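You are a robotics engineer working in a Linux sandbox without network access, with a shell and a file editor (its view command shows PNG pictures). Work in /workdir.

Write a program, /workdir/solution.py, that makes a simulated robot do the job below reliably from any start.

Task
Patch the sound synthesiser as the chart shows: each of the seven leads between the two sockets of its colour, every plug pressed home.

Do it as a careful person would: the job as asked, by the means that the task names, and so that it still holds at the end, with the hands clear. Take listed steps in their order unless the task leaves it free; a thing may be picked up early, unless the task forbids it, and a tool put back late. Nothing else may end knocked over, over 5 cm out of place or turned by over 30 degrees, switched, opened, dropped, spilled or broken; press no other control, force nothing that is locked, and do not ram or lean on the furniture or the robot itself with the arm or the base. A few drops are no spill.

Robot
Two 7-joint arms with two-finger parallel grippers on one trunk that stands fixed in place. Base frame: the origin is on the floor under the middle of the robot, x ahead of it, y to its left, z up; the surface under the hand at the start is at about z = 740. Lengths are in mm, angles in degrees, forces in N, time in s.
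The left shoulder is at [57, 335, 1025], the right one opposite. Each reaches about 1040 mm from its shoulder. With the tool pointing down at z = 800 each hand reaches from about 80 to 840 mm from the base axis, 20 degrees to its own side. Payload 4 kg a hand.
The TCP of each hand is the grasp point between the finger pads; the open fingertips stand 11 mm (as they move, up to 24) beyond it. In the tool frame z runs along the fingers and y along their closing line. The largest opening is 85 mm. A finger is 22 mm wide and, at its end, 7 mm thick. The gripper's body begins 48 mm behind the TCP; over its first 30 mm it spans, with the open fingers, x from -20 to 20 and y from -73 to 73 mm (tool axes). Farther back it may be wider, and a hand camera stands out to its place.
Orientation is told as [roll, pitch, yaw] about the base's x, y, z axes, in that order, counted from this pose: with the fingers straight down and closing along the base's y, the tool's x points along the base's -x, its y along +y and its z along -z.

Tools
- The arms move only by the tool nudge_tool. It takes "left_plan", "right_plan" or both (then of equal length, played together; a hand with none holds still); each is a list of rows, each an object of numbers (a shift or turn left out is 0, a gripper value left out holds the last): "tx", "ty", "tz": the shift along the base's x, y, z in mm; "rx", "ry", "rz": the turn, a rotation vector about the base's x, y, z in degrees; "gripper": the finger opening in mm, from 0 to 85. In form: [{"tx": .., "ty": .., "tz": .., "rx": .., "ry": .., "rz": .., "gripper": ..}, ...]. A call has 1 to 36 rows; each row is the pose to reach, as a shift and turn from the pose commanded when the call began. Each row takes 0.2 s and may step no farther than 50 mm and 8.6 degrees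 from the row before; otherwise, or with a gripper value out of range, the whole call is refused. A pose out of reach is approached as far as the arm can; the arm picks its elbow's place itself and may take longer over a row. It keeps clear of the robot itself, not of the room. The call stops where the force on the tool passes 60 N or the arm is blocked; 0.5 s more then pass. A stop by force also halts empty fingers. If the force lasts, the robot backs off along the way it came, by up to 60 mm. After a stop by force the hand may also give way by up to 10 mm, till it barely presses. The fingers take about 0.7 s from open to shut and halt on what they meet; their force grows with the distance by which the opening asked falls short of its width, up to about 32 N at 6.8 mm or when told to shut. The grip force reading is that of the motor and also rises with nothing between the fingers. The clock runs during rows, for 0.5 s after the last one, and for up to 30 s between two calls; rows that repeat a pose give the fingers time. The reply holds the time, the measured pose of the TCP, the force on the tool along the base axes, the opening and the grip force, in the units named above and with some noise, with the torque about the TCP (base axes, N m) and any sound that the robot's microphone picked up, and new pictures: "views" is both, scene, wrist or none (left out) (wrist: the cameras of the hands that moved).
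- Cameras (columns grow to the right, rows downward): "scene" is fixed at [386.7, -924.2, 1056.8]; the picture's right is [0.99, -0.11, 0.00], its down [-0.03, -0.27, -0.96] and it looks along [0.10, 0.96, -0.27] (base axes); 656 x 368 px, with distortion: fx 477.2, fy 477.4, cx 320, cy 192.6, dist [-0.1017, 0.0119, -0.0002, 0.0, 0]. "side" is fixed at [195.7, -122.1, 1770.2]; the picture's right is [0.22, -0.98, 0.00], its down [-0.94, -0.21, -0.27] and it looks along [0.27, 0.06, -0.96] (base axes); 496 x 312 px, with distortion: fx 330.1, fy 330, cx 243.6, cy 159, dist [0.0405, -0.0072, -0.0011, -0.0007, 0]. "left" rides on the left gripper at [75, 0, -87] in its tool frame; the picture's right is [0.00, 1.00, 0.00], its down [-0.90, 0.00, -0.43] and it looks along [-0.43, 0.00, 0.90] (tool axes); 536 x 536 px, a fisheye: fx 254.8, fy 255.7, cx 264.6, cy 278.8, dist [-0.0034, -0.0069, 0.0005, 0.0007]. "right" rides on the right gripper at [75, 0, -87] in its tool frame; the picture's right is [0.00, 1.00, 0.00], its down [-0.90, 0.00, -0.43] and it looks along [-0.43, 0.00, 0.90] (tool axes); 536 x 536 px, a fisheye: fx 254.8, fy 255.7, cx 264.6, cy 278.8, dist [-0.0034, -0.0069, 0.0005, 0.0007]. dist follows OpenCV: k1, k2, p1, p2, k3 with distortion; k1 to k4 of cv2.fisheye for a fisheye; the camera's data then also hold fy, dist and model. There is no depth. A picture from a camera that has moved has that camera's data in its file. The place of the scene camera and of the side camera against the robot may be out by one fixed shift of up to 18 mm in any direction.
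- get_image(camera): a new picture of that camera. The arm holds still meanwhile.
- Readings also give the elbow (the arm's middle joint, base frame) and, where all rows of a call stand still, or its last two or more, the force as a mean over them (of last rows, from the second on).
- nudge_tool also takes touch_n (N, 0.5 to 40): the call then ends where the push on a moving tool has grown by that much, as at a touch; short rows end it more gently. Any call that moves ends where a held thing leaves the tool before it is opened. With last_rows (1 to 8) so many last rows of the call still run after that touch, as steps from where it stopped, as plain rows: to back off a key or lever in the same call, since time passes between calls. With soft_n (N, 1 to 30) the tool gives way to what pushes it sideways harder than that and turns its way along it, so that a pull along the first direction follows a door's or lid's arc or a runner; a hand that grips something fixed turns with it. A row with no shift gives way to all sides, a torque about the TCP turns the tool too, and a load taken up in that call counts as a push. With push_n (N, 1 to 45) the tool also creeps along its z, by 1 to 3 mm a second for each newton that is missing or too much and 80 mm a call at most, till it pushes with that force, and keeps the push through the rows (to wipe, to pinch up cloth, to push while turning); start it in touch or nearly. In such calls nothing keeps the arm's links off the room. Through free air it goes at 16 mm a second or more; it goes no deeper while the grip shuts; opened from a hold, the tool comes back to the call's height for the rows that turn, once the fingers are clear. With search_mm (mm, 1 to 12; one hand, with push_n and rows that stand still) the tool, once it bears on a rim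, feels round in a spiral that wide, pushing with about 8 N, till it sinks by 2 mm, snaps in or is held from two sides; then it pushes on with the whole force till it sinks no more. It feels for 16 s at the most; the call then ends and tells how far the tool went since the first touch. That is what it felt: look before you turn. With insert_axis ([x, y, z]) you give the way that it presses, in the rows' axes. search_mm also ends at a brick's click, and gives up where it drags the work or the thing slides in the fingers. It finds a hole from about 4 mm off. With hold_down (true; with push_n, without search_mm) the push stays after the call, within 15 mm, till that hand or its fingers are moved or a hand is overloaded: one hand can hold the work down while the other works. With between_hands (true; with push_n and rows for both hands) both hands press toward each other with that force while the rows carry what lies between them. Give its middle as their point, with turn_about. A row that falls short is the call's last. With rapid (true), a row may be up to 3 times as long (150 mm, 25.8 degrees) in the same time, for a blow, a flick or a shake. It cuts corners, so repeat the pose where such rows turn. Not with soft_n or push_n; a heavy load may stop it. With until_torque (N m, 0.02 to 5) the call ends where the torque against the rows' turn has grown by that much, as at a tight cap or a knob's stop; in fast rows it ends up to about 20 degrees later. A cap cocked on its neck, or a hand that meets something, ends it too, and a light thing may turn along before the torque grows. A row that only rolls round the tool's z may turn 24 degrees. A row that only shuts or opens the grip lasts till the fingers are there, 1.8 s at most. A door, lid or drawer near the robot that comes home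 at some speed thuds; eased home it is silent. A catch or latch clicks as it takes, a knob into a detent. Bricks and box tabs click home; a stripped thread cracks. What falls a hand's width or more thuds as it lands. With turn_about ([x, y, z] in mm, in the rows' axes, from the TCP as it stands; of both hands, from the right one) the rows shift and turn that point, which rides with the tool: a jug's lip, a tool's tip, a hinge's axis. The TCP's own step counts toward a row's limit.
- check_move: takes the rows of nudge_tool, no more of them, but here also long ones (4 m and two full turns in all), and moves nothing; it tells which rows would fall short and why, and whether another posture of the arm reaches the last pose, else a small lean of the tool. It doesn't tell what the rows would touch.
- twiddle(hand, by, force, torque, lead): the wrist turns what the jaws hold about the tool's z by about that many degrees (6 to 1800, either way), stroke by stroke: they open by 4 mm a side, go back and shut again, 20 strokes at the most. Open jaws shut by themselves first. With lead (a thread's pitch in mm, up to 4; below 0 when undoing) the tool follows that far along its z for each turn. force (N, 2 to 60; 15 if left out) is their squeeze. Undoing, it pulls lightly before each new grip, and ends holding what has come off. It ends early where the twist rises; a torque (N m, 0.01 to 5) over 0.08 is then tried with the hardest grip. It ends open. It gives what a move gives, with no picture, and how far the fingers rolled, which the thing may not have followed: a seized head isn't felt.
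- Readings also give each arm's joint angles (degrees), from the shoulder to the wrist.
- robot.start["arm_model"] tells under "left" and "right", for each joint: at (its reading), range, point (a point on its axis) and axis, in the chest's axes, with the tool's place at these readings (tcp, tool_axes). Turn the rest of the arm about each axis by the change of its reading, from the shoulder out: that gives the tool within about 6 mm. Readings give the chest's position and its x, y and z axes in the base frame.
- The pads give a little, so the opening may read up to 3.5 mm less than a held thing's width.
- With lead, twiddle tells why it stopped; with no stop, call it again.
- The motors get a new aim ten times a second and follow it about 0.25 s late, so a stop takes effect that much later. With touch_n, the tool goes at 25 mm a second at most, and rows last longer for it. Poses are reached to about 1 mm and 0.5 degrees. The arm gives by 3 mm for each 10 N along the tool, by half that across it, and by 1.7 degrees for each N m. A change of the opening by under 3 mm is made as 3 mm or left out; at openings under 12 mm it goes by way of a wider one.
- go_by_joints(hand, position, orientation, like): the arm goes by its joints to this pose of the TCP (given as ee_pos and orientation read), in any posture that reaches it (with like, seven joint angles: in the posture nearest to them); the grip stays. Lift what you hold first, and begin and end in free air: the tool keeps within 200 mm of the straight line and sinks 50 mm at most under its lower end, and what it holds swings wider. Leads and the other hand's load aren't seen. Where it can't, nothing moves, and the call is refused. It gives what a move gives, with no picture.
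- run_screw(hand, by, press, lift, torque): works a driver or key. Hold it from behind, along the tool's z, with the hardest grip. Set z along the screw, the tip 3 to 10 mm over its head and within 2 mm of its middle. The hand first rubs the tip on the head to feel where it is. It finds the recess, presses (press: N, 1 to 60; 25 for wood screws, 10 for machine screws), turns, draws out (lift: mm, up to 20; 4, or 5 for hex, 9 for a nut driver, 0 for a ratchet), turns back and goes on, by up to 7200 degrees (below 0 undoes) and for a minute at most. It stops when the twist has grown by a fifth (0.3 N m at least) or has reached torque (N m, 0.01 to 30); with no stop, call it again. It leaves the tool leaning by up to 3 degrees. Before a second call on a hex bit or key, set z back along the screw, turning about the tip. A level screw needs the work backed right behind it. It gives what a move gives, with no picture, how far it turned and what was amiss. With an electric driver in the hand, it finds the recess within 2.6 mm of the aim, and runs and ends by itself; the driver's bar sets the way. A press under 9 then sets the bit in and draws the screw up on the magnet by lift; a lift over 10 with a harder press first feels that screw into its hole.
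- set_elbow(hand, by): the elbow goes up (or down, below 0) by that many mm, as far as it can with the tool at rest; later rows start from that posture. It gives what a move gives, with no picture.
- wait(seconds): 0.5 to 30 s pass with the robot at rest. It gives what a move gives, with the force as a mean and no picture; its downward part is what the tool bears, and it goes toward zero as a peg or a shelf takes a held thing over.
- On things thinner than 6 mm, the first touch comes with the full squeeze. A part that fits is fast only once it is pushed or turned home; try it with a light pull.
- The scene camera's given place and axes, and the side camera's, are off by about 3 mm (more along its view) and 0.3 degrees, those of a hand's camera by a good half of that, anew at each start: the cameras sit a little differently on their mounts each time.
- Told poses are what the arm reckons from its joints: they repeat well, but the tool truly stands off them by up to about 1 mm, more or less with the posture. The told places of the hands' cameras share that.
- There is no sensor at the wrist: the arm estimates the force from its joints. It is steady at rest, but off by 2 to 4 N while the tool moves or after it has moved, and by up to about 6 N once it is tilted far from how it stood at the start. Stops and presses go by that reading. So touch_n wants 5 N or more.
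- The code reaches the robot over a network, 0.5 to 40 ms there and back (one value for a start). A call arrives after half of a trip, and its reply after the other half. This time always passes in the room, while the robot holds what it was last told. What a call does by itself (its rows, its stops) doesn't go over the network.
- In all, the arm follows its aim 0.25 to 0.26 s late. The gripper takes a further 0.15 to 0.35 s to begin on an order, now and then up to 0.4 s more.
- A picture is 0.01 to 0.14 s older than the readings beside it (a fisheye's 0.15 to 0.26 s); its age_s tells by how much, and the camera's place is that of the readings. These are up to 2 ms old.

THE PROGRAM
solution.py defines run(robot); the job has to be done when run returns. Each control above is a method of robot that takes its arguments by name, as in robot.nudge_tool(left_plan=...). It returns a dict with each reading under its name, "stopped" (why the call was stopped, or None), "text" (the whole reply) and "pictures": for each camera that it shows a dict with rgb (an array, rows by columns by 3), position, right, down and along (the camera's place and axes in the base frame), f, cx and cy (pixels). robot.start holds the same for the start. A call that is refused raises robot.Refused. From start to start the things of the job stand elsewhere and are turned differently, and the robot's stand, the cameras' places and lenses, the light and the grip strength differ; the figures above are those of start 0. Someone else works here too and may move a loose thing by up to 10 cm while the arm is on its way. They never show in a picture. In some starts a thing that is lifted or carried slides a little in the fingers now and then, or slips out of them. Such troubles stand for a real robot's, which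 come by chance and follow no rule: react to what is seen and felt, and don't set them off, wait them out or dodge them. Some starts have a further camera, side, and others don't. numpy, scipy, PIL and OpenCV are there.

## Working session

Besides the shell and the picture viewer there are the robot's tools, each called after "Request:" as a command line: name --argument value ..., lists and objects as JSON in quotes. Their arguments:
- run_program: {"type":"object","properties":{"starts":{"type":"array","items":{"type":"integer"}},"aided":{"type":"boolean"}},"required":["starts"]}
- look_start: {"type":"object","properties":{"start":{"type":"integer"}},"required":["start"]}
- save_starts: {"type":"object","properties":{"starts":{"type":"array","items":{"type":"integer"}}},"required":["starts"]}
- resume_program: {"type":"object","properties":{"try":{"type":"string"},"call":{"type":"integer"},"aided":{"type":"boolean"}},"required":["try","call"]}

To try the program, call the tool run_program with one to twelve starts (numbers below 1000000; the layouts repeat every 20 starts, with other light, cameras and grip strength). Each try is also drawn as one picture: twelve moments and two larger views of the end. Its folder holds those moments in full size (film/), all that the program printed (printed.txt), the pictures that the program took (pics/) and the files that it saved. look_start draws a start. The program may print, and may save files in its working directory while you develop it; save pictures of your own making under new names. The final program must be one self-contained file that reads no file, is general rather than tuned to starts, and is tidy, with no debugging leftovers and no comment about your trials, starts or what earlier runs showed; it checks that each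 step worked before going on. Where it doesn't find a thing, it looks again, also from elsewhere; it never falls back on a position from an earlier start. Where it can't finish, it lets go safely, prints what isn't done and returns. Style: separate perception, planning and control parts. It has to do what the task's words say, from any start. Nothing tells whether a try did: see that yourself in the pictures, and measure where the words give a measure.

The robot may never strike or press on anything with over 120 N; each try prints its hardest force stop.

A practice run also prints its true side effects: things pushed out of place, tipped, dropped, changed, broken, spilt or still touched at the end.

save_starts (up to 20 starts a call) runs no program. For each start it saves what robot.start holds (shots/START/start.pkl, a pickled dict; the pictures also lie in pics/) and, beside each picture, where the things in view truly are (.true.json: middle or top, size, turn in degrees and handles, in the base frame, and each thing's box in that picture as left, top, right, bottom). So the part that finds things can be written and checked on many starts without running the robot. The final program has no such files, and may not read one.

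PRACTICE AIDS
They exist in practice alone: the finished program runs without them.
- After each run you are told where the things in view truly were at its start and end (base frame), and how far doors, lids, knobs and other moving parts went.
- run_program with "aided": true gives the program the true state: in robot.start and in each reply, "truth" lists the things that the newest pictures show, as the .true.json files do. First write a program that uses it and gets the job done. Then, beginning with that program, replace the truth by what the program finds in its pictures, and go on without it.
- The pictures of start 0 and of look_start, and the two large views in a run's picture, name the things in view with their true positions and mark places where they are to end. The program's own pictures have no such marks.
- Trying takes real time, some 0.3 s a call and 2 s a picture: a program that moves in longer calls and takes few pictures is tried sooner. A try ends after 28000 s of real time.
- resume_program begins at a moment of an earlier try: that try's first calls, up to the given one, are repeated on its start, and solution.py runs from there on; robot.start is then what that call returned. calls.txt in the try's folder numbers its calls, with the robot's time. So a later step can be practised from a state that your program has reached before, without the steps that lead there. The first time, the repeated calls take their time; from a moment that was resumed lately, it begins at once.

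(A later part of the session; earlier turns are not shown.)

```bash
cd /workdir; cat src/f_plan.py
```

```text
# ======================================================================================
# Planning
# ======================================================================================

GRIP_SLANT = 35.0
UPRIGHT_GRIP = Plug(np.array([9.35, 0.0, 32.5]),
                    np.array([np.sin(np.radians(GRIP_SLANT)), 0.0, np.cos(np.radians(GRIP_SLANT))]))
WIDE, HANDOVER_OPENING, SOCKET_OPENING, TABLE_OPENING = 85.0, 44.0, 26.0, 21.0
SAFE_Z, HANG_Z, CARRY_Z, LIFT_Z = 900.0, 875.0, 885.0, 1170.0
HAND_GAP, HOME_HEIGHT = 45.0, 1.8


def _gripper_cloud():
    """Points on the outside of the nearly shut gripper and its wrist, in the tool's frame."""
    boxes = [((-11, 11), (14, 21), (24, 8, -6)), ((-14, 14), (20, 41), (-20,)), ((-20, 0, 20), (30, 64), (-48, -78)),
             ((65, 95), (0, 24), (-80, -118)), ((-55,), (0, 35), (-85, -125))]
    points = [(x, side * y, z) for xs, ys, zs in boxes for x in xs for y in ys for z in zs for side in (-1, 1)]
    points += [52.0 * heading(degrees) + z * Z for degrees in range(0, 360, 45) for z in (-130, -190, -250, -310)]
    return np.unique(np.array(points, float), axis=0)


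GRIPPER_CLOUD = _gripper_cloud()


def box_distance(frame, low, high, points):
    """Distance from each point to a box in a frame; below 0 inside it."""
    local = frame.local(points)
    outside = np.maximum(np.asarray(low) - local, local - np.asarray(high))
    return np.linalg.norm(np.maximum(outside, 0.0), axis=-1) + np.minimum(outside.max(axis=-1), 0.0)


@dataclass
class Room:
    """What is known of the things on the table."""
    panel: Pose = None
    chart: Pose = None
    lying: dict = field(default_factory=dict)
    seated: dict = field(default_factory=dict)

    @property
    def table_z(self):
        return self.panel.p[2] - PANEL_HEIGHT

    def socket(self, socket):
        return self.panel.world(socket_place(socket))

    def clearance(self, pose, ignore=None):
        """How far a gripper at this pose stays from the case, the chart and the seated plugs."""
        points = pose.world(GRIPPER_CLOUD)
        gaps = [box_distance(self.panel, (CASE_FRONT, -CASE_HALF_WIDTH, -PANEL_HEIGHT),
                             (CASE_BACK, CASE_HALF_WIDTH, 2.0), points).min()]
        if self.chart:
            gaps.append(box_distance(self.chart, (-CHART_HALF_WIDTH, 0.0, -150.0),
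                                     (CHART_HALF_WIDTH, CHART_LENGTH, 4.0), points).min())
        for socket in self.seated.keys() - {ignore}:
            place = socket_place(socket)
            gaps.append(box_distance(self.panel, place - (5, 5, 0), place + (5, 5, 55), points).min())
        return float(min(gaps))


class Reach:
    """An arm's joints: where it can put its tool, and in which posture."""

    NEAREST = 275.0
    USUAL = np.radians([-30.0, 40.0, -70.0, 90.0, 40.0, 75.0, 120.0])

    def __init__(self, hand, model, chest):
        self.hand, self.side = hand, SIDE[hand]
        self.zero, self.limits = np.radians(model["at"]), np.radians(model["range"])
        self.points, self.axes = np.array(model["point"], float) + chest, unit(model["axis"])
        self.tool = Pose(np.array(model["tcp"], float) + chest, np.array(model["tool_axes"], float).T)
        self.shoulder, elbow, wrist = self.points[[1, 3, 5]]
        self.upper, self.fore = np.linalg.norm(elbow - self.shoulder), np.linalg.norm(wrist - elbow)
        self.wrist = -np.linalg.norm(wrist - self.tool.p) * Z

    def excess(self, pose):
        """How far the wrist of a pose lies out of reach; below 0 within it."""
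        distance = np.linalg.norm(pose.world(self.wrist) - self.shoulder)
        return max(distance - (self.upper + self.fore - 14.0), self.NEAREST - distance)

    def leaned(self, pose, most=40.0):
        """The pose, leaned about the fingertips just enough to come within reach."""
        pivot = pose.world(FINGER_TIP * Z)
        axis = np.cross(Z, self.shoulder - pivot)
        for degrees in sorted(np.arange(-most, most + 1.0, 2.0), key=abs):
            leaning = placing(FINGER_TIP * Z, pivot, turn(axis, degrees) @ pose.R)
            if self.excess(leaning) <= 0.0:
                return leaning
        return pose

    def pushed_out(self, pose):
        """The pose, moved ahead as far as it takes to unfold the arm."""
        while np.linalg.norm(pose.world(self.wrist) - self.shoulder) < self.NEAREST:
            pose = pose.shifted(5.0 * X)
        return pose

    def _chain(self, joints):
        link, points, axes = Pose(np.zeros(3), np.eye(3)), [], []
        for point, axis, R in zip(self.points, self.axes, Rotation.from_rotvec(self.axes * (joints - self.zero)[:, None]).as_matrix()):
            points.append(link.world(point))
            axes.append(link.R @ axis)
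            link = Pose(link.world(point - R @ point), link.R @ R)
        return Pose(link.world(self.tool.p), link.R @ self.tool.R), np.array(points), np.array(axes)

    def _solve(self, joints, pose, elbow=None):
        """Joints for a pose by the least motion, as the robot's own control has it, and the error left."""
        for _ in range(40):
            tool, points, axes = self._chain(joints)
            error = np.r_[(pose.p - tool.p) / 300.0, Rotation.from_matrix(pose.R @ tool.R.T).as_rotvec()]
            slopes = np.r_[np.cross(axes, tool.p - points).T / 300.0, axes.T]
            left = np.linalg.norm(error)
            if elbow is not None:
                error = np.r_[error, (elbow - points[3]) / 600.0]
                slopes = np.r_[slopes, (np.cross(axes, points[3] - points) * (np.arange(7) < 3)[:, None]).T / 600.0]
            if np.linalg.norm(error) < (0.003 if elbow is None else 0.02):
                break
            error *= min(1.0, 0.3 / np.linalg.norm(error))
            for _ in range(2):
                step = np.linalg.solve(slopes.T @ slopes + 0.001 * np.eye(7), slopes.T @ error)
                slopes = slopes * ((joints + step > self.limits[:, 0]) & (joints + step < self.limits[:, 1]))
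            joints = np.clip(joints + step, *self.limits.T)
        return joints, left

    def posture(self, pose, swivel):
        """Joints for a pose with the elbow swung out to the arm's own side by so many degrees."""
        line = pose.world(self.wrist) - self.shoulder
        distance = np.linalg.norm(line)
        along = min((self.upper ** 2 - self.fore ** 2 + distance ** 2) / (2 * distance), self.upper)
        outward = turn(line, -self.side * swivel) @ unit(np.cross(np.cross(line, Z), line))
        joints = self.USUAL.copy()
        joints[6] -= np.radians(self.side * tool_yaw(self.hand, pose.R))
        return self._solve(joints, pose, self.shoulder + along * unit(line) + np.sqrt(self.upper ** 2 - along ** 2) * outward)

    def better_posture(self, joints, poses):
        """A posture at the first pose that follows the others more easily than this one, if that is called for."""
        ease = self._ease(joints, poses)
        if ease > 6.0:
            return None
        postures = [self.posture(poses[0], swivel)[0] for swivel in (45.0, 30.0, 60.0, 75.0)]
        eases = [min(self._ease(posture, poses), 15.0) for posture in postures]
        return postures[int(np.argmax(eases))] if max(eases) > ease + 4.0 else None

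    def follows(self, joints, poses):
        """Whether the tool can follow these poses from a posture."""
        for pose in poses:
            joints, error = self._solve(joints, pose)
            if error > 0.01:
                return False
        return True

    def _ease(self, joints, poses):
        """How many degrees a posture has to spare, at the worst, as the tool follows these poses."""
        worst = np.inf
        for pose in poses:
            joints, error = self._solve(joints, pose)
            q = np.degrees(joints)
            worst = min(worst, q[1] - 8.0, 150.0 - abs(q[0]), 160.0 - abs(q[2]), q[4] + 25.0, q[5] - 8.0,
                        122.0 - q[5], q[6] + 110.0, 30.0 - 1500.0 * error)
        return worst


def tool_yaw(hand, R):
    """The tool's yaw, within the turn that the hand's last joint can follow."""
    return SIDE[hand] * ((SIDE[hand] * (bearing(R[:, 1]) - 90.0) + 110.0) % 360.0 - 110.0)


def between(hand, start, end, share):
    """A pose on the way between two, yawing the way round that the wrist allows."""
    first, last = tool_yaw(hand, start.R), tool_yaw(hand, end.R)
    level = Pose(start.p, turn(Z, -first) @ start.R).blend(Pose(end.p, turn(Z, -last) @ end.R), share)
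    return Pose(level.p, turn(Z, first + share * (last - first)) @ level.R)


def patch_order(patch):
    """The colours in an order that fills each column from the back, away from the hand."""
    left, order = dict(patch), []

    def hindered(colour):
        return sum(column == other_column and row > other_row for column, row in left[colour]
                   for other, sockets in left.items() if other != colour for other_column, other_row in sockets)

    while left:
        order.append(min(left, key=hindered))
        del left[order[-1]]
    return order


def park_pose(hand, busy=np.zeros(3)):
    """Where an idle hand waits, well to its own side of the place at which the other is busy."""
    return Pose(np.array([430.0, SIDE[hand] * max(300.0, SIDE[hand] * busy[1] + 260.0), 980.0]), attitude(0.0, -10.0))


def survey_poses(room, hand):
    """Poses from which the hand's camera looks down on its half of the table."""
    side, middle = SIDE[hand], room.panel.p
    places = [(-10.0, 290.0, 200.0), (-80.0, 110.0, 190.0), (110.0, 330.0, 230.0), (-90.0, 400.0, 220.0)]
    return [Pose(middle + (x, side * y, z), TOOL_DOWN) for x, y, z in places]


def chart_view(room, hand, attempt):
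    side = SIDE[hand]
    return Pose(room.panel.world((-40.0 - 20.0 * attempt, side * 50.0 * attempt, 290.0 + 10.0 * attempt)),
                attitude(bearing(room.panel.R[:, 0]) - side * 8.0 * attempt, -40.0))


@dataclass
class Pick:
    hand: str
    plug: Plug
    pose: Pose
    merit: float


def table_grasps(room, reach, hand, plug):
    """Grasps from above on a lying plug's barrel, with their merits."""
    side = SIDE[hand]
    for half_turn in (0.0, 180.0):
        yaw = (side * bearing(plug.axis) + half_turn + 35.0) % 360.0 - 35.0
        if yaw > 215.0:
            continue
        pose = placing((FINGER_TIP - 4.0) * Z, plug.at(14.0), attitude(side * yaw, 0.0))
        pose = reach.leaned(pose, most=20.0)
        tips = pose.world([(x, y, FINGER_TIP) for x in (-11.0, 11.0) for y in (-12.0, 12.0)])
        pose = pose.shifted((room.table_z + 1.0 - tips[:, 2].min()) * Z)
        room_to_spare = min(room.clearance(pose.backed(back)) for back in (0.0, 40.0, 80.0))
        if reach.excess(pose) <= 2.0 and room_to_spare > 2.0:
            backwards = plug.axis @ pose.R[:, 0] < 0.0
            yield pose, (min(room_to_spare, 20.0) - 0.6 * angle_between(pose.R[:, 2], -Z) - 0.02 * abs(yaw - 60.0)
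                         - 20.0 * backwards)


def choose_pick(room, reaches, plugs, penalties, hands=HANDS, turned_like=None):
    """The best grasp on any of these plugs; None if there is none."""
    picks = [Pick(hand, plug, pose, merit - penalty - 0.1 * max(0.0, -SIDE[hand] * plug.middle[1] + 40.0))
             for plug, penalty in zip(plugs, penalties) for hand in hands
             for pose, merit in table_grasps(room, reaches[hand], hand, plug)
             if turned_like is None or pose.gap(turned_like)[1] < 25.0]
    return max(picks, key=lambda choice: choice.merit, default=None)


def look_down_pose(room, reach, hand, grasp):
    """A pose that has the camera over a grasp's plug and its neighbours."""
    for ahead in (45.0, 20.0, 0.0, -30.0):
        pose = reach.leaned(grasp.backed(130.0).shifted(ahead * heading(tool_yaw(hand, grasp.R))))
        if room.clearance(pose) > 25.0:
            break
    return pose


def lifting_poses(room, reach, start):
    """Poses that lift a lead straight up till it hangs free, drawing in where the arm's reach ends."""
    poses = []
    for z in (start.p[2] + 110.0, 1010.0, LIFT_Z):
        pose = Pose(np.r_[start.p[:2], z], start.R)
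        while reach.excess(reach.leaned(pose, 24.0)) > 0.0 and pose.p[0] > 450.0:
            pose = pose.shifted(-10.0 * X)
        poses.append(reach.leaned(pose))
    return poses


def laying_poses(room, reach, grip):
    """Poses that lay a hanging lead out straight on the table, beside the synthesiser's front corner."""
    yaw = bearing(room.panel.R[:, 0])
    near, far = (room.panel.world((x, reach.side * 265.0, -PANEL_HEIGHT)) for x in (-110.0, 70.0))
    return [reach.leaned(placing(grip.middle, place, attitude(yaw, 0.0)))
            for place in (far + 400.0 * Z, far + 330.0 * Z, (near + far) / 2 + 230.0 * Z, near + 30.0 * Z)]


def is_home(height):
    return height is not None and height < HOME_HEIGHT


def on_barrel(width):
    """Whether fingers that shut to this width have a plug's barrel between them."""
    return 9.5 < width < 12.8


def moved_along_sight(grip, camera, tool, depth):
    """A held plug, moved along the camera's line of sight so far that its tip is that much higher."""
    sight = unit(grip.tip - camera)
    return Plug(grip.shoulder + sight * np.clip(depth / (tool.R @ sight)[2], -5.0, 5.0), grip.axis)


def upright(grip, shoulder, yaw):
    """The tool pose that has a held plug's shoulder at a place, with its pin straight down."""
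    return placing(grip.shoulder, shoulder, attitude(yaw, -float(np.clip(grip_slant(grip), 15.0, 50.0))))


def fit_to_insert(grip):
    """Whether a plug held like this can go home before the pads meet the panel, and is held firmly."""
    corner = np.array([FINGER_HALF_WIDTH, 0.0, FINGER_TIP])
    barrel = np.array([grip.at(behind) for behind in np.arange(0.5, BARREL, 1.0)])
    in_pads = ((np.abs(barrel[:, 0]) < FINGER_HALF_WIDTH) & (barrel[:, 2] < FINGER_TIP)).sum()
    return 22.0 < grip_slant(grip) < 48.0 and (grip.shoulder - corner) @ grip.axis > 2.0 and in_pads >= 8


def hang_spot(room, receiver):
    """Where a free plug should hang for a hand, so that bare table lies behind it in the pictures."""
    return np.array([np.clip(room.panel.p[0] - 90.0, 400.0, 480.0),
                     np.clip(room.panel.p[1] - SIDE[receiver] * 170.0, -290.0, 290.0), HANG_Z])


def hang_pose(holder, grip, spot, attempt):
    """The holder's pose that lets the middle of the lead's free plug hang at a spot, turned anew for each attempt."""
    R = attitude(-SIDE[holder] * (50.0, 22.0, 36.0)[attempt % 3], -15.0)
    cord = -R @ grip.axis
    hanging = 35.0 * unit(cord * [1.0, 1.0, 0.0]) - (CORD_LENGTH + 5.0 - 45.0 * ((1.0 + cord[2]) / 2) ** 3) * Z
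    return placing(grip.at(BARREL + RELIEF), spot + (BARREL / 2 + RELIEF) * Z - hanging, R)


def release_pose(reach, grip, spot, holder):
    """Where a hand lets go of a plug that is to hang at a spot: the cord nearly straight, for it keeps its bends."""
    for pitch, swing in itertools.product((58.0, 48.0, 38.0), (45.0, 58.0, 70.0)):
        R = attitude(-reach.side * swing, -float(np.clip(grip_slant(grip), 20.0, pitch)))
        cord = -R @ grip.axis
        slack = 22.0 + 50.0 * ((1.0 - cord[2]) / 2)
        pose = placing(grip.middle, spot - 35.0 * cord * [1.0, 1.0, 0.0] + slack * Z, R)
        if reach.excess(pose) < -5.0:
            break
    while hand_gap(pose, holder) < HAND_GAP + 15.0:
        pose = pose.shifted((0.0, reach.side * 10.0, 1.0))
    return pose


def side_look(receiver, middle, attempt):
    """A pose for the first look at a hanging plug, well off the way the hand will come."""
    way = heading(-SIDE[receiver] * (78.0 - 7.0 * attempt))
    return upright(UPRIGHT_GRIP, middle - (100.0 + 15.0 * attempt) * way + (38.0 + 20.0 * attempt) * Z, -SIDE[receiver] * 58.0)


def front_look(receiver, middle, attempt):
    """A pose for the second look at a hanging plug, from where the hand will come."""
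    yaw = -SIDE[receiver] * (24.0 - 8.0 * attempt)
    return upright(UPRIGHT_GRIP, middle - (72.0 + 10.0 * attempt) * heading(yaw) + (32.0 + 15.0 * attempt) * Z, yaw)


def air_grasps(reach, plug, holder):
    """Tool poses that take a hanging plug nearly in the upright grip, clear of the holder's pose; the best first.

    The hand comes from where the plug doesn't lean towards it, for a more upright hand pushes the cord aside.
    """
    def grasp(swing, roll_share):
        yaw = -reach.side * swing
        roll = np.degrees(np.arctan2(plug.axis @ heading(yaw + 90.0), -plug.axis[2]))
        followed = roll_share * np.clip(roll, -25.0, 25.0)
        R = turn(heading(yaw), followed) @ attitude(yaw, -GRIP_SLANT)
        lean = grip_slant(plug.seen_from(Pose(plug.middle, R))) - GRIP_SLANT
        pitched = np.clip(lean, -18.0, max(lean - 11.0, -1.0))
        pose = placing(UPRIGHT_GRIP.middle, plug.middle, R @ turn(Y, pitched))
        return pose, (0.5 * abs(roll - followed) + 0.1 * abs(followed) + 0.6 * abs(lean - pitched) + 3.0 * max(pitched, 0.0)
                      + 0.05 * abs(swing - 36.0) + max(HAND_GAP - hand_gap(pose, holder), 0.0) + max(reach.excess(pose), 0.0))

    options = itertools.product(np.arange(-6.0, 79.0, 6.0), (1.0, 0.5, 0.0))
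    return [pose for pose, _ in sorted((grasp(*option) for option in options), key=lambda choice: choice[1])]


def socket_yaw(room, reach, grip, socket):
    """The yaw from which a hand reaches a socket and best keeps off the plugs around it."""
    yaws = bearing(room.panel.R[:, 0]) - reach.side * np.arange(-36.0, 37.0, 6.0)

    def merit(yaw):
        pose = upright(grip, room.socket(socket), yaw)
        return (min(room.clearance(pose.shifted(20.0 * Z), socket), 12.0) - 0.1 * abs(yaw + reach.side * 18.0)
                - 0.3 * max(reach.excess(pose), 0.0))

    return max(yaws, key=merit)


def sweeping_poses(room, centre, socket, sense):
    """A widening spiral about a pose over a socket, drawn in where the gripper would meet something."""
    least = min(room.clearance(centre, socket), 3.0)
    poses = []
    for degrees in np.arange(0.0, 841.0, 40.0):
        offset = room.panel.R @ (min(0.3 + degrees / 700.0, 1.0) * heading(sense * degrees) * (12.0, 18.0, 0.0))
        while room.clearance(centre.shifted(offset), socket) < least - 0.5:
            offset = 0.8 * offset
        poses.append(centre.shifted(offset))
    return [centre] + poses + [centre]


def waiting_pose(room, reach, grip, socket, yaw):
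    """Where a hand holds its plug while the other, at this yaw, works at a socket."""
    away = np.clip(-reach.side * yaw + 45.0, 25.0, 70.0)
    place = room.socket(socket) + (-10.0, reach.side * 185.0, 0.0)
    return reach.pushed_out(upright(grip, np.r_[place[:2], CARRY_Z], -reach.side * away))


def inspection_poses(room, hand):
    """Poses from which the hand's camera sees the fronts of the seated plugs."""
    return [Pose(room.panel.world((x, SIDE[hand] * y, z)), attitude(bearing(room.panel.R[:, 0]) - SIDE[hand] * swing, pitch))
            for x, y, z, swing, pitch in ((-60.0, 105.0, 150.0, 20.0, -22.0), (-45.0, 165.0, 125.0, 22.0, -30.0))]


def _way_round(room, reach, hand, start, end):
    """Three poses to pass through between two others, over the seated plugs and clear of the chart."""
    def lifted(pose):
        return pose if pose.p[2] >= SAFE_Z else reach.leaned(pose.shifted((SAFE_Z - pose.p[2]) * Z))

    if np.linalg.norm((end.p - start.p)[:2]) < 15.0:
        return start, between(hand, start, end, 0.5), end
    wanted = min(15.0, room.clearance(lifted(start)) - 2.0, room.clearance(lifted(end)) - 2.0)
    stops = [lifted(start), lifted(end)]
    for back in (0.0, 60.0, 120.0, 180.0):
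        corner = between(hand, *stops, 0.5)
        corner = Pose(np.array([corner.p[0] - back, corner.p[1], corner.p[2]]), corner.R)
        way = [between(hand, a, b, share) for a, b in ((stops[0], corner), (corner, stops[1])) for share in (0.2, 0.4, 0.6, 0.8, 1.0)]
        if min(room.clearance(pose) for pose in way) >= wanted:
            break
    return stops[0], corner, stops[1]


def hand_gap(left, right):
    return float(np.linalg.norm(left.world(GRIPPER_CLOUD)[:, None] - right.world(GRIPPER_CLOUD), axis=2).min())


def _stretched(legs, grips):
    """The legs, spread sideways so that a cord between the hands doesn't slacken and hook on a gripper."""
    def chord(poses):
        left, right = (poses[hand].world(grips[hand].at(BARREL + RELIEF + 25.0)) for hand in HANDS)
        return left - right

    def spread(poses):
        x, y, z = chord(poses)
        lacking = np.sqrt(least ** 2 - x ** 2 - z ** 2) - y if np.linalg.norm((x, y, z)) < least - 1.0 else 0.0
        return {hand: pose.shifted(SIDE[hand] * lacking / 2 * Y) for hand, pose in poses.items()}

    least = min(205.0, max(np.linalg.norm(chord(legs[0])), np.linalg.norm(chord(legs[-1]))))
    return legs[:1] + [spread(poses) for poses in legs[1:-1]] + legs[-1:]


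def route(room, reaches, starts, ends, grips):
    """Legs that take the hands to their ends, clear of the room and of each other."""
    def passing(shares):
        return [{hand: between(hand, a[hand], b[hand], share) for hand in HANDS} for a, b in (legs[:2], legs[1:]) for share in shares]

    ways = {hand: _way_round(room, reaches[hand], hand, starts[hand], ends[hand]) if hand in ends else (starts[hand],) * 3
            for hand in HANDS}
    legs = [{hand: ways[hand][k] for hand in HANDS} for k in range(3)]
    wanted = min(60.0, hand_gap(**legs[0]) - 2.0, hand_gap(**legs[2]) - 2.0)
    if min(hand_gap(**poses) for poses in passing((0.25, 0.5, 0.75, 1.0))) < wanted:
        spread = max(0.0, 215.0 - (legs[1]["left"].p[1] - legs[1]["right"].p[1])) / len(ends)
        legs[1] = {hand: pose.shifted(SIDE[hand] * spread * Y * (hand in ends)) for hand, pose in legs[1].items()}
    if len(grips) == len(ends) == 2:
        legs = _stretched(legs[:1] + passing((0.3, 0.65, 1.0)), grips)
    return [{hand: leg[hand] for hand in ends} for leg in legs] + [ends]


def eased(steps, ramp=6):
    """Steps along the same way that gather and lose speed over about one swing of a hanging lead."""
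    places = np.convolve(np.ones(len(steps) - 1), np.ones(ramp) / ramp).cumsum() if len(steps) > 1 else [0.0]
    indices = [min(int(place), max(len(steps) - 2, 0)) for place in places]
    return [{hand: between(hand, pose, steps[min(k + 1, len(steps) - 1)][hand], place - k) for hand, pose in steps[k].items()}
            for k, place in zip(indices, places)]
```

```bash
cd /workdir; cat src/b_view.py src/c_panel.py src/d_colour.py
```

```text
# ======================================================================================
# Perception: cameras
# ======================================================================================

FIELD_OF_VIEW = 58.0


class View:
    """A picture from a hand's fisheye camera, with the pose of the tool that carried it."""

    def __init__(self, picture, tool, opening, mount=CAMERA_IN_TOOL):
        self.rgb = np.asarray(picture["rgb"], np.float32)
        self.tool, self.opening = tool, opening
        self.position = tool.world(mount)
        u, _, vt = np.linalg.svd(np.array([picture["right"], picture["down"], picture["along"]], float))
        self.axes = u @ vt
        self.focal = np.array([picture["f"], picture.get("fy", picture["f"])], float)
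        self.centre = np.array([picture["cx"], picture["cy"]], float)
        self.dist = np.asarray(picture.get("dist", np.zeros(4)), float)
        self.log = np.log(cv2.GaussianBlur(self.rgb, (0, 0), 0.6) + 6.0)
        self.light = self.log.mean(axis=2)
        self.maps = {}

    def _bend(self, angle):
        k, a = self.dist, angle * angle
        return 1 + a * (k[0] + a * (k[1] + a * (k[2] + a * k[3])))

    def project(self, points):
        q = (np.asarray(points, float) - self.position) @ self.axes.T
        radius = np.maximum(np.hypot(q[..., 0], q[..., 1]), 1e-9)
        angle = np.minimum(np.arctan2(radius, q[..., 2]), 1.5)
        return q[..., :2] * (angle * self._bend(angle) / radius)[..., None] * self.focal + self.centre

    def ray(self, pixels):
        flat = (np.asarray(pixels, float) - self.centre) / self.focal
        bent = np.maximum(np.linalg.norm(flat, axis=-1), 1e-9)
        angle = bent
        for _ in range(5):
            angle = bent / self._bend(angle)
        q = np.concatenate([flat * (np.sin(angle) / bent)[..., None], np.cos(angle)[..., None]], axis=-1)
        return q @ self.axes

    def on_level(self, pixels, z):
        ray = self.ray(pixels)
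        return self.position + ray * ((z - self.position[2]) / np.minimum(ray[..., 2], -1e-3))[..., None]

    def sample(self, image, points):
        return pick(image, self.project(points))

    def in_field(self, points):
        return unit(np.asarray(points, float) - self.position) @ self.axes[2] > np.cos(np.radians(FIELD_OF_VIEW))

    def behind_gripper(self, points):
        """Whether the line of sight to each point runs into the camera's own gripper."""
        eye = self.tool.local(self.position)
        way = self.tool.local(points) - eye
        half = self.opening / 2
        tip = finger_tip(self.opening)
        hidden = np.zeros(way.shape[:-1], bool)
        for x in (19.0, 11.0, 0.0, -11.0):
            share = (x - eye[0]) / np.minimum(way[..., 0], -1e-6)
            y, z = np.abs(eye[1] + share * way[..., 1]), eye[2] + share * way[..., 2]
            pad = (z < tip + 1) & (y > half - 0.5) & (y < half + 10 + 0.12 * (tip - z)) & (x < 12)
            links = (z < tip - 34) & (y > np.interp(z, [-50, tip - 40], [3, half - 1])) \
                & (y < np.interp(z, [-70, tip - 34], [80, half + 30]))
            hidden |= (share < 1) & (pad | links | ((z < -44) & (y < 80)))
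        return hidden

    def sees(self, points):
        return self.in_field(points) & ~self.behind_gripper(points)


def finger_tip(opening):
    """How far the fingertips stand beyond the TCP."""
    return float(np.interp(opening, [0, 12, 25, 40, 55, 70, 85], [24.0, 24.0, 23.5, 22.0, 19.6, 16.0, 11.0]))


def pick(image, pixels):
    """Bilinear samples of an image at pixel positions of any shape."""
    flat = np.asarray(pixels, np.float32).reshape(-1, 2)
    count, width = len(flat), 4096
    padded = np.zeros((-(-count // width) * width, 2), np.float32) if count > width else flat
    if count > width:
        padded[:count] = flat
    grid = padded.reshape(-1, min(width, len(padded)), 2)
    values = cv2.remap(image, grid, None, cv2.INTER_LINEAR, borderMode=cv2.BORDER_REPLICATE)
    return values.reshape((-1,) + image.shape[2:])[:count].reshape(np.shape(pixels)[:-1] + image.shape[2:])


def level_grid(centre, half_x, half_y, step, z):
    """Points of a level rectangle; rows run along x and columns along y."""
    xs = centre[0] + np.arange(-half_x, half_x + step / 2, step)
    ys = centre[1] + np.arange(-half_y, half_y + step / 2, step)
    gx, gy = np.meshgrid(xs, ys, indexing="ij")
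    return np.stack([gx, gy, np.full_like(gx, z)], axis=-1)


def climb(score, start, steps, rounds=4, shrink=0.5):
    """Maximise a score that takes many parameter rows at once, by a shrinking pattern search."""
    best, steps = np.array(start, float), np.array(steps, float)
    if len(best) <= 4:
        pattern = np.array(list(itertools.product((0, -1, 1), repeat=len(best))), float)
    else:
        every = np.array(list(itertools.product((0, -1, 1), repeat=len(best))), float)
        pattern = every[np.abs(every).sum(axis=1) <= 3]
    value = 0.0
    for _ in range(rounds):
        for _ in range(12):
            trials = best + pattern * steps
            values = score(trials)
            winner = int(np.argmax(values))
            best, value = trials[winner], float(values[winner])
            if winner == 0:
                break
        steps = steps * shrink
    return best, value


PAD_OUTLINE = np.array([[9.0, 50.76, 1.0], [9.0, 50.76, 10.8], [9.0, 42.5, 10.8],
                        [-10.33, 42.5, 10.7], [-10.33, 42.5, -12.0]])


def camera_mount(views):
    """Where the camera truly sits on its gripper, from the outline of the wide open fingertips."""
    shares = np.linspace(0.2, 0.8, 7)[:, None]
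    points, ahead = [], []
    for a, b in zip(PAD_OUTLINE[:-1], PAD_OUTLINE[1:]):
        points.append(a + shares * (b - a))
        ahead.append(points[-1] + unit(b - a))
    mirror = np.array([1.0, -1.0, 1.0])
    points, ahead = np.vstack(points), np.vstack(ahead)
    points, ahead = np.vstack([points, points * mirror]), np.vstack([ahead, ahead * mirror])
    outward = np.repeat([1.0, -1.0], len(points) // 2)[:, None]

    def contrast(offsets):
        total = np.zeros(len(offsets))
        for view in views:
            here = view.project(view.tool.world(points - offsets[:, None]))
            along = unit(view.project(view.tool.world(ahead - offsets[:, None])) - here)
            normal = outward * np.stack([-along[..., 1], along[..., 0]], axis=-1)
            grey = view.rgb.mean(axis=2)
            outside, inside = pick(grey, here + 0.9 * normal), pick(grey, here - 0.9 * normal)
            level = pick(grey, here + 3.0 * normal) + 10.0
            total += np.clip((outside - inside) / np.maximum(level, outside + 10.0), -0.1, 0.6).mean(axis=1)
        return total / len(views) - 0.0002 * (offsets ** 2).sum(axis=1)

    coarse = np.array(list(itertools.product(*[np.arange(-span, span + 0.1, 0.8) for span in (4.8, 4.8, 8.0)])))
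    offset, _ = climb(contrast, coarse[np.argmax(contrast(coarse))], [0.4] * 3)
    return views[0].tool.local(views[0].position) + offset


# ======================================================================================
# Perception: the panel
# ======================================================================================

def _panel_marks():
    """Dark points of the panel's print, each with two light points beside it."""
    dark, beside = [], []
    for socket in SOCKETS:
        for degrees in range(0, 360, 30):
            way = heading(degrees)
            dark.append(socket_place(socket) + 4.7 * way)
            beside.append([socket_place(socket) + 7.3 * way] * 2)
    for y in COLUMN_PITCH * np.arange(-2, 3):
        for x in np.arange(-52.0, 60.0, 6.0):
            dark.append([x, y, 0.0])
            beside.append([[x, y - 2.4, 0.0], [x, y + 2.4, 0.0]])
    return np.array(dark), np.array(beside)


PANEL_DARK, PANEL_BESIDE = _panel_marks()


def panel_pose(x, y, z, yaw):
    return Pose(np.array([x, y, z], float), turn(Z, yaw))


def _panel_template(step):
    """The panel's dark print as seen from above, with a margin."""
    grid = level_grid((0.0, 0.0), 66.0, 168.0, 0.5, 0.0)
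    dark = np.zeros(grid.shape[:2], np.float32)
    for socket in SOCKETS:
        dark[np.linalg.norm(grid - socket_place(socket), axis=-1) < 6.0] = 1.0
    for y in COLUMN_PITCH * np.arange(-2, 3):
        dark[(np.abs(grid[..., 1] - y) < 1.0) & (grid[..., 0] > -60.0)] = 1.0
    for column in range(6):
        knob = socket_place((column, 1)) + 64.0 * X
        dark[np.linalg.norm(grid - knob, axis=-1) < 9.0] = 1.0
    dark[(np.abs(grid[..., 1]) > 161.0) | ((grid[..., 0] < -58.5) & (grid[..., 0] > -62.0))] = 1.0
    size = (int(168.0 / step) * 2 + 1, int(66.0 / step) * 2 + 1)
    return _band(-cv2.resize(dark, size, interpolation=cv2.INTER_AREA), step)


def _band(image, step):
    return cv2.GaussianBlur(image, (0, 0), 2.2 / step) - cv2.GaussianBlur(image, (0, 0), 8.0 / step)


def search_panel(view, around, reach, yaws):
    """Likely poses of the panel within reach of a point, the best match first."""
    step = 2.0
    template = _panel_template(step)
    grid = level_grid((0.0, 0.0), reach + 66.0, reach + 168.0, step, 0.0)
    found = []
    for yaw in yaws:
        frame = panel_pose(around[0], around[1], TABLE_Z + PANEL_HEIGHT, yaw)
        points = frame.world(grid)
        seen = cv2.erode(view.sees(points).astype(np.uint8), np.ones((5, 5), np.uint8))
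        image = np.clip(_band(view.sample(view.light, points), step), -0.3, 0.2) * seen
        match = cv2.matchTemplate(image, template, cv2.TM_CCORR)
        energy = cv2.matchTemplate(image ** 2, np.ones_like(template), cv2.TM_CCORR)
        match /= np.sqrt((energy + 0.001 * template.size) * (template ** 2).sum())
        i, j = np.unravel_index(np.argmax(match), match.shape)
        found.append((float(match[i, j]), Pose(frame.world([i * step - reach, j * step - reach, 0.0]), frame.R)))
    return [pose for _, pose in sorted(found, key=lambda item: -item[0])[:3]]


def _print_contrast(view, params, dark, beside):
    """For rows of (x, y, z, yaw): how much darker each printed mark is than what lies beside it."""
    cos, sin = np.cos(np.radians(params[:, 3:])), np.sin(np.radians(params[:, 3:]))

    def light(marks):
        points = np.stack([params[:, :1] + cos * marks[:, 0] - sin * marks[:, 1],
                           params[:, 1:2] + sin * marks[:, 0] + cos * marks[:, 1],
                           params[:, 2:3] + marks[:, 2]], axis=-1)
        return view.sample(view.light, points)

    return np.tanh((0.5 * (light(beside[:, 0]) + light(beside[:, 1])) - light(dark)) / 0.7)


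def fit_panel(view, guess, slack=3.0):
    """The panel's pose as this view has it, and how well its print matches (0 to 1)."""
    points = guess.world(PANEL_DARK)
    sight = points - view.position
    pixels_per_mm = view.focal[0] * np.abs(unit(sight)[:, 2]) / np.linalg.norm(sight, axis=1)
    usable = view.sees(points) & (pixels_per_mm > 0.3)
    if usable.sum() < 40:
        return guess, 0.0
    dark, beside = PANEL_DARK[usable], PANEL_BESIDE[usable]

    def score(params):
        return _print_contrast(view, params, dark, beside).mean(axis=1)

    start = np.r_[guess.p, bearing(guess.R[:, 0])]
    shifts = np.arange(-slack, slack + 0.1, 1.0)
    trials = start + np.array(list(itertools.product(shifts, shifts, (-1.5, 0, 1.5), (-0.7, 0, 0.7))))
    best, _ = climb(score, trials[np.argmax(score(trials))], [0.8, 0.8, 0.6, 0.4], rounds=5, shrink=0.6)
    matched = _print_contrast(view, best[None], dark, beside)[0]
    return panel_pose(*best), float((matched > 0.12).mean())


def find_panel(view, around, reach, yaws):
    fits = [fit_panel(view, guess) for guess in search_panel(view, around, reach, yaws)]
    return max(fits, key=lambda fit: fit[1])



# ======================================================================================
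# Perception: colours
# ======================================================================================

# Tints are (log red - log green, log blue - log green), counted from the table's wood.
WOOD_TINT = np.array([0.255, -0.335], np.float32)
TINTS = {"red": (0.70, 0.18), "yellow": (0.01, -0.72), "orange": (0.45, -0.36), "blue": (-0.47, 0.82),
         "purple": (0.14, 0.88), "green": (-0.76, -0.12), "white": (-0.18, 0.26)}
BACKGROUND_TINTS = [(0.0, 0.0), (0.08, -0.08)]


def tint_map(view):
    """Each pixel's tint, with the picture's colour cast taken out by way of the wood."""
    if "tint" not in view.maps:
        tint = view.log[..., ::2] - view.log[..., 1:2]
        lit = tint[::3, ::3][view.light[::3, ::3] > np.log(45.0)]
        wood = WOOD_TINT
        for _ in range(6):
            near = lit[np.linalg.norm(lit - wood, axis=1) < 0.13]
            wood = near.mean(axis=0) if len(near) > 300 else wood
        view.maps["tint"] = tint - wood
    return view.maps["tint"]


def likeness(view, colour):
    """From 0 to 1 for each pixel: how much more it looks like this colour than like any other."""
    if colour not in view.maps:
        tint, own = tint_map(view), np.array(TINTS[colour], np.float32)
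        rivals = np.array(BACKGROUND_TINTS + [t for name, t in TINTS.items() if name != colour], np.float32)
        ways = (own - rivals) / ((own - rivals) ** 2).sum(axis=1, keepdims=True)
        margin = (tint @ ways.T - (ways * (own + rivals) / 2).sum(axis=1)).min(axis=2)
        result = np.clip(0.5 + 1.5 * margin, 0.0, 1.0)
        if colour == "white":
            usual = np.percentile(view.light[100:-100:3, 100:-100:3], 70)
            result *= np.clip(1.0 + (view.light - usual + 0.45) / 0.35, 0.0, 1.0)
        view.maps[colour] = result.astype(np.float32)
    return view.maps[colour]


def woodenness(view, points):
    """The share of these points that show bare wood."""
    return float((np.linalg.norm(view.sample(tint_map(view), points), axis=-1) < 0.17).mean())


# ======================================================================================
# Perception: the chart
# ======================================================================================

CHART_HALF_WIDTH, CHART_LENGTH, CHART_LEAN = 215.0, 300.0, 27.0
CHART_DOTS = np.array([[63.6 * (column - 2.5), 201.0 - 40.0 * row, 0.0] for column, row in SOCKETS])


def chart_pose(x, y, z, yaw, lean):
    """The chart's frame: from the middle of its lower edge, x to the right and y up its face."""
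    up = np.sin(np.radians(lean)) * heading(yaw) + np.cos(np.radians(lean)) * Z
    right = heading(yaw - 90.0)
    return Pose(np.array([x, y, z], float), np.c_[right, up, np.cross(right, up)])


def find_chart(view, panel):
    """The pose of the chart behind the panel, from the grid of dots in its diagram."""
    paper = np.log(cv2.medianBlur(view.rgb.astype(np.uint8), 21) + np.float32(6.0))
    spots = cv2.erode(np.tanh(np.linalg.norm(view.log - paper, axis=2) / 0.6), np.ones((4, 4), np.uint8))
    spots = cv2.GaussianBlur(spots, (0, 0), 1.6) - cv2.GaussianBlur(spots, (0, 0), 6.0)

    def score(params):
        return np.array([view.sample(spots, chart_pose(*row).world(CHART_DOTS)).mean() for row in params])

    feet = panel.world(level_grid((200.0, 0.0), 140.0, 240.0, 4.0, -PANEL_HEIGHT)).reshape(-1, 3)
    starts = []
    for yaw in bearing(panel.R[:, 0]) + np.arange(-45.0, 46.0, 3.0):
        dots = chart_pose(0.0, 0.0, 0.0, yaw, CHART_LEAN).world(CHART_DOTS)
        values = view.sample(spots, feet[:, None] + dots).mean(axis=1)
        starts.append((values.max(), np.r_[feet[np.argmax(values)], yaw, CHART_LEAN]))
    starts.sort(key=lambda start: -start[0])
    fits = [climb(score, start, [2.0, 2.0, 1.0, 1.0, 0.3], rounds=2) for _, start in starts[:3]]
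    return chart_pose(*max(fits, key=lambda fit: fit[1])[0])


def read_chart(view, chart):
    """The two sockets that the chart gives each colour, or None if it doesn't read clearly."""
    dots = chart.world(CHART_DOTS)
    if not view.sees(dots).all():
        return None
    ring = np.array([heading(degrees) for degrees in range(0, 360, 30)])
    inside = chart.world(CHART_DOTS[:, None] + 3.0 * ring)
    tints = np.median(view.sample(tint_map(view), inside), axis=1)
    lighter = np.median(view.sample(view.light, inside), axis=1) \
        - np.median(view.sample(view.light, chart.world(CHART_DOTS[:, None] + 15.0 * ring)), axis=1)
    names = [name for name in TINTS for _ in range(2)]
    costs = np.linalg.norm(tints[:, None] - np.array([TINTS[name] for name in names]), axis=2)
    costs[:, [name == "white" for name in names]] += 3.0 * np.maximum(0.05 - lighter, 0.0)[:, None]
    rows, columns = optimize.linear_sum_assignment(costs)
    if any(costs[row, column] > min(0.55, costs[row].min() + 0.05) for row, column in zip(rows, columns)):
        return None
    return {name: [SOCKETS[row] for row, column in zip(rows, columns) if names[column] == name] for name in TINTS}
```

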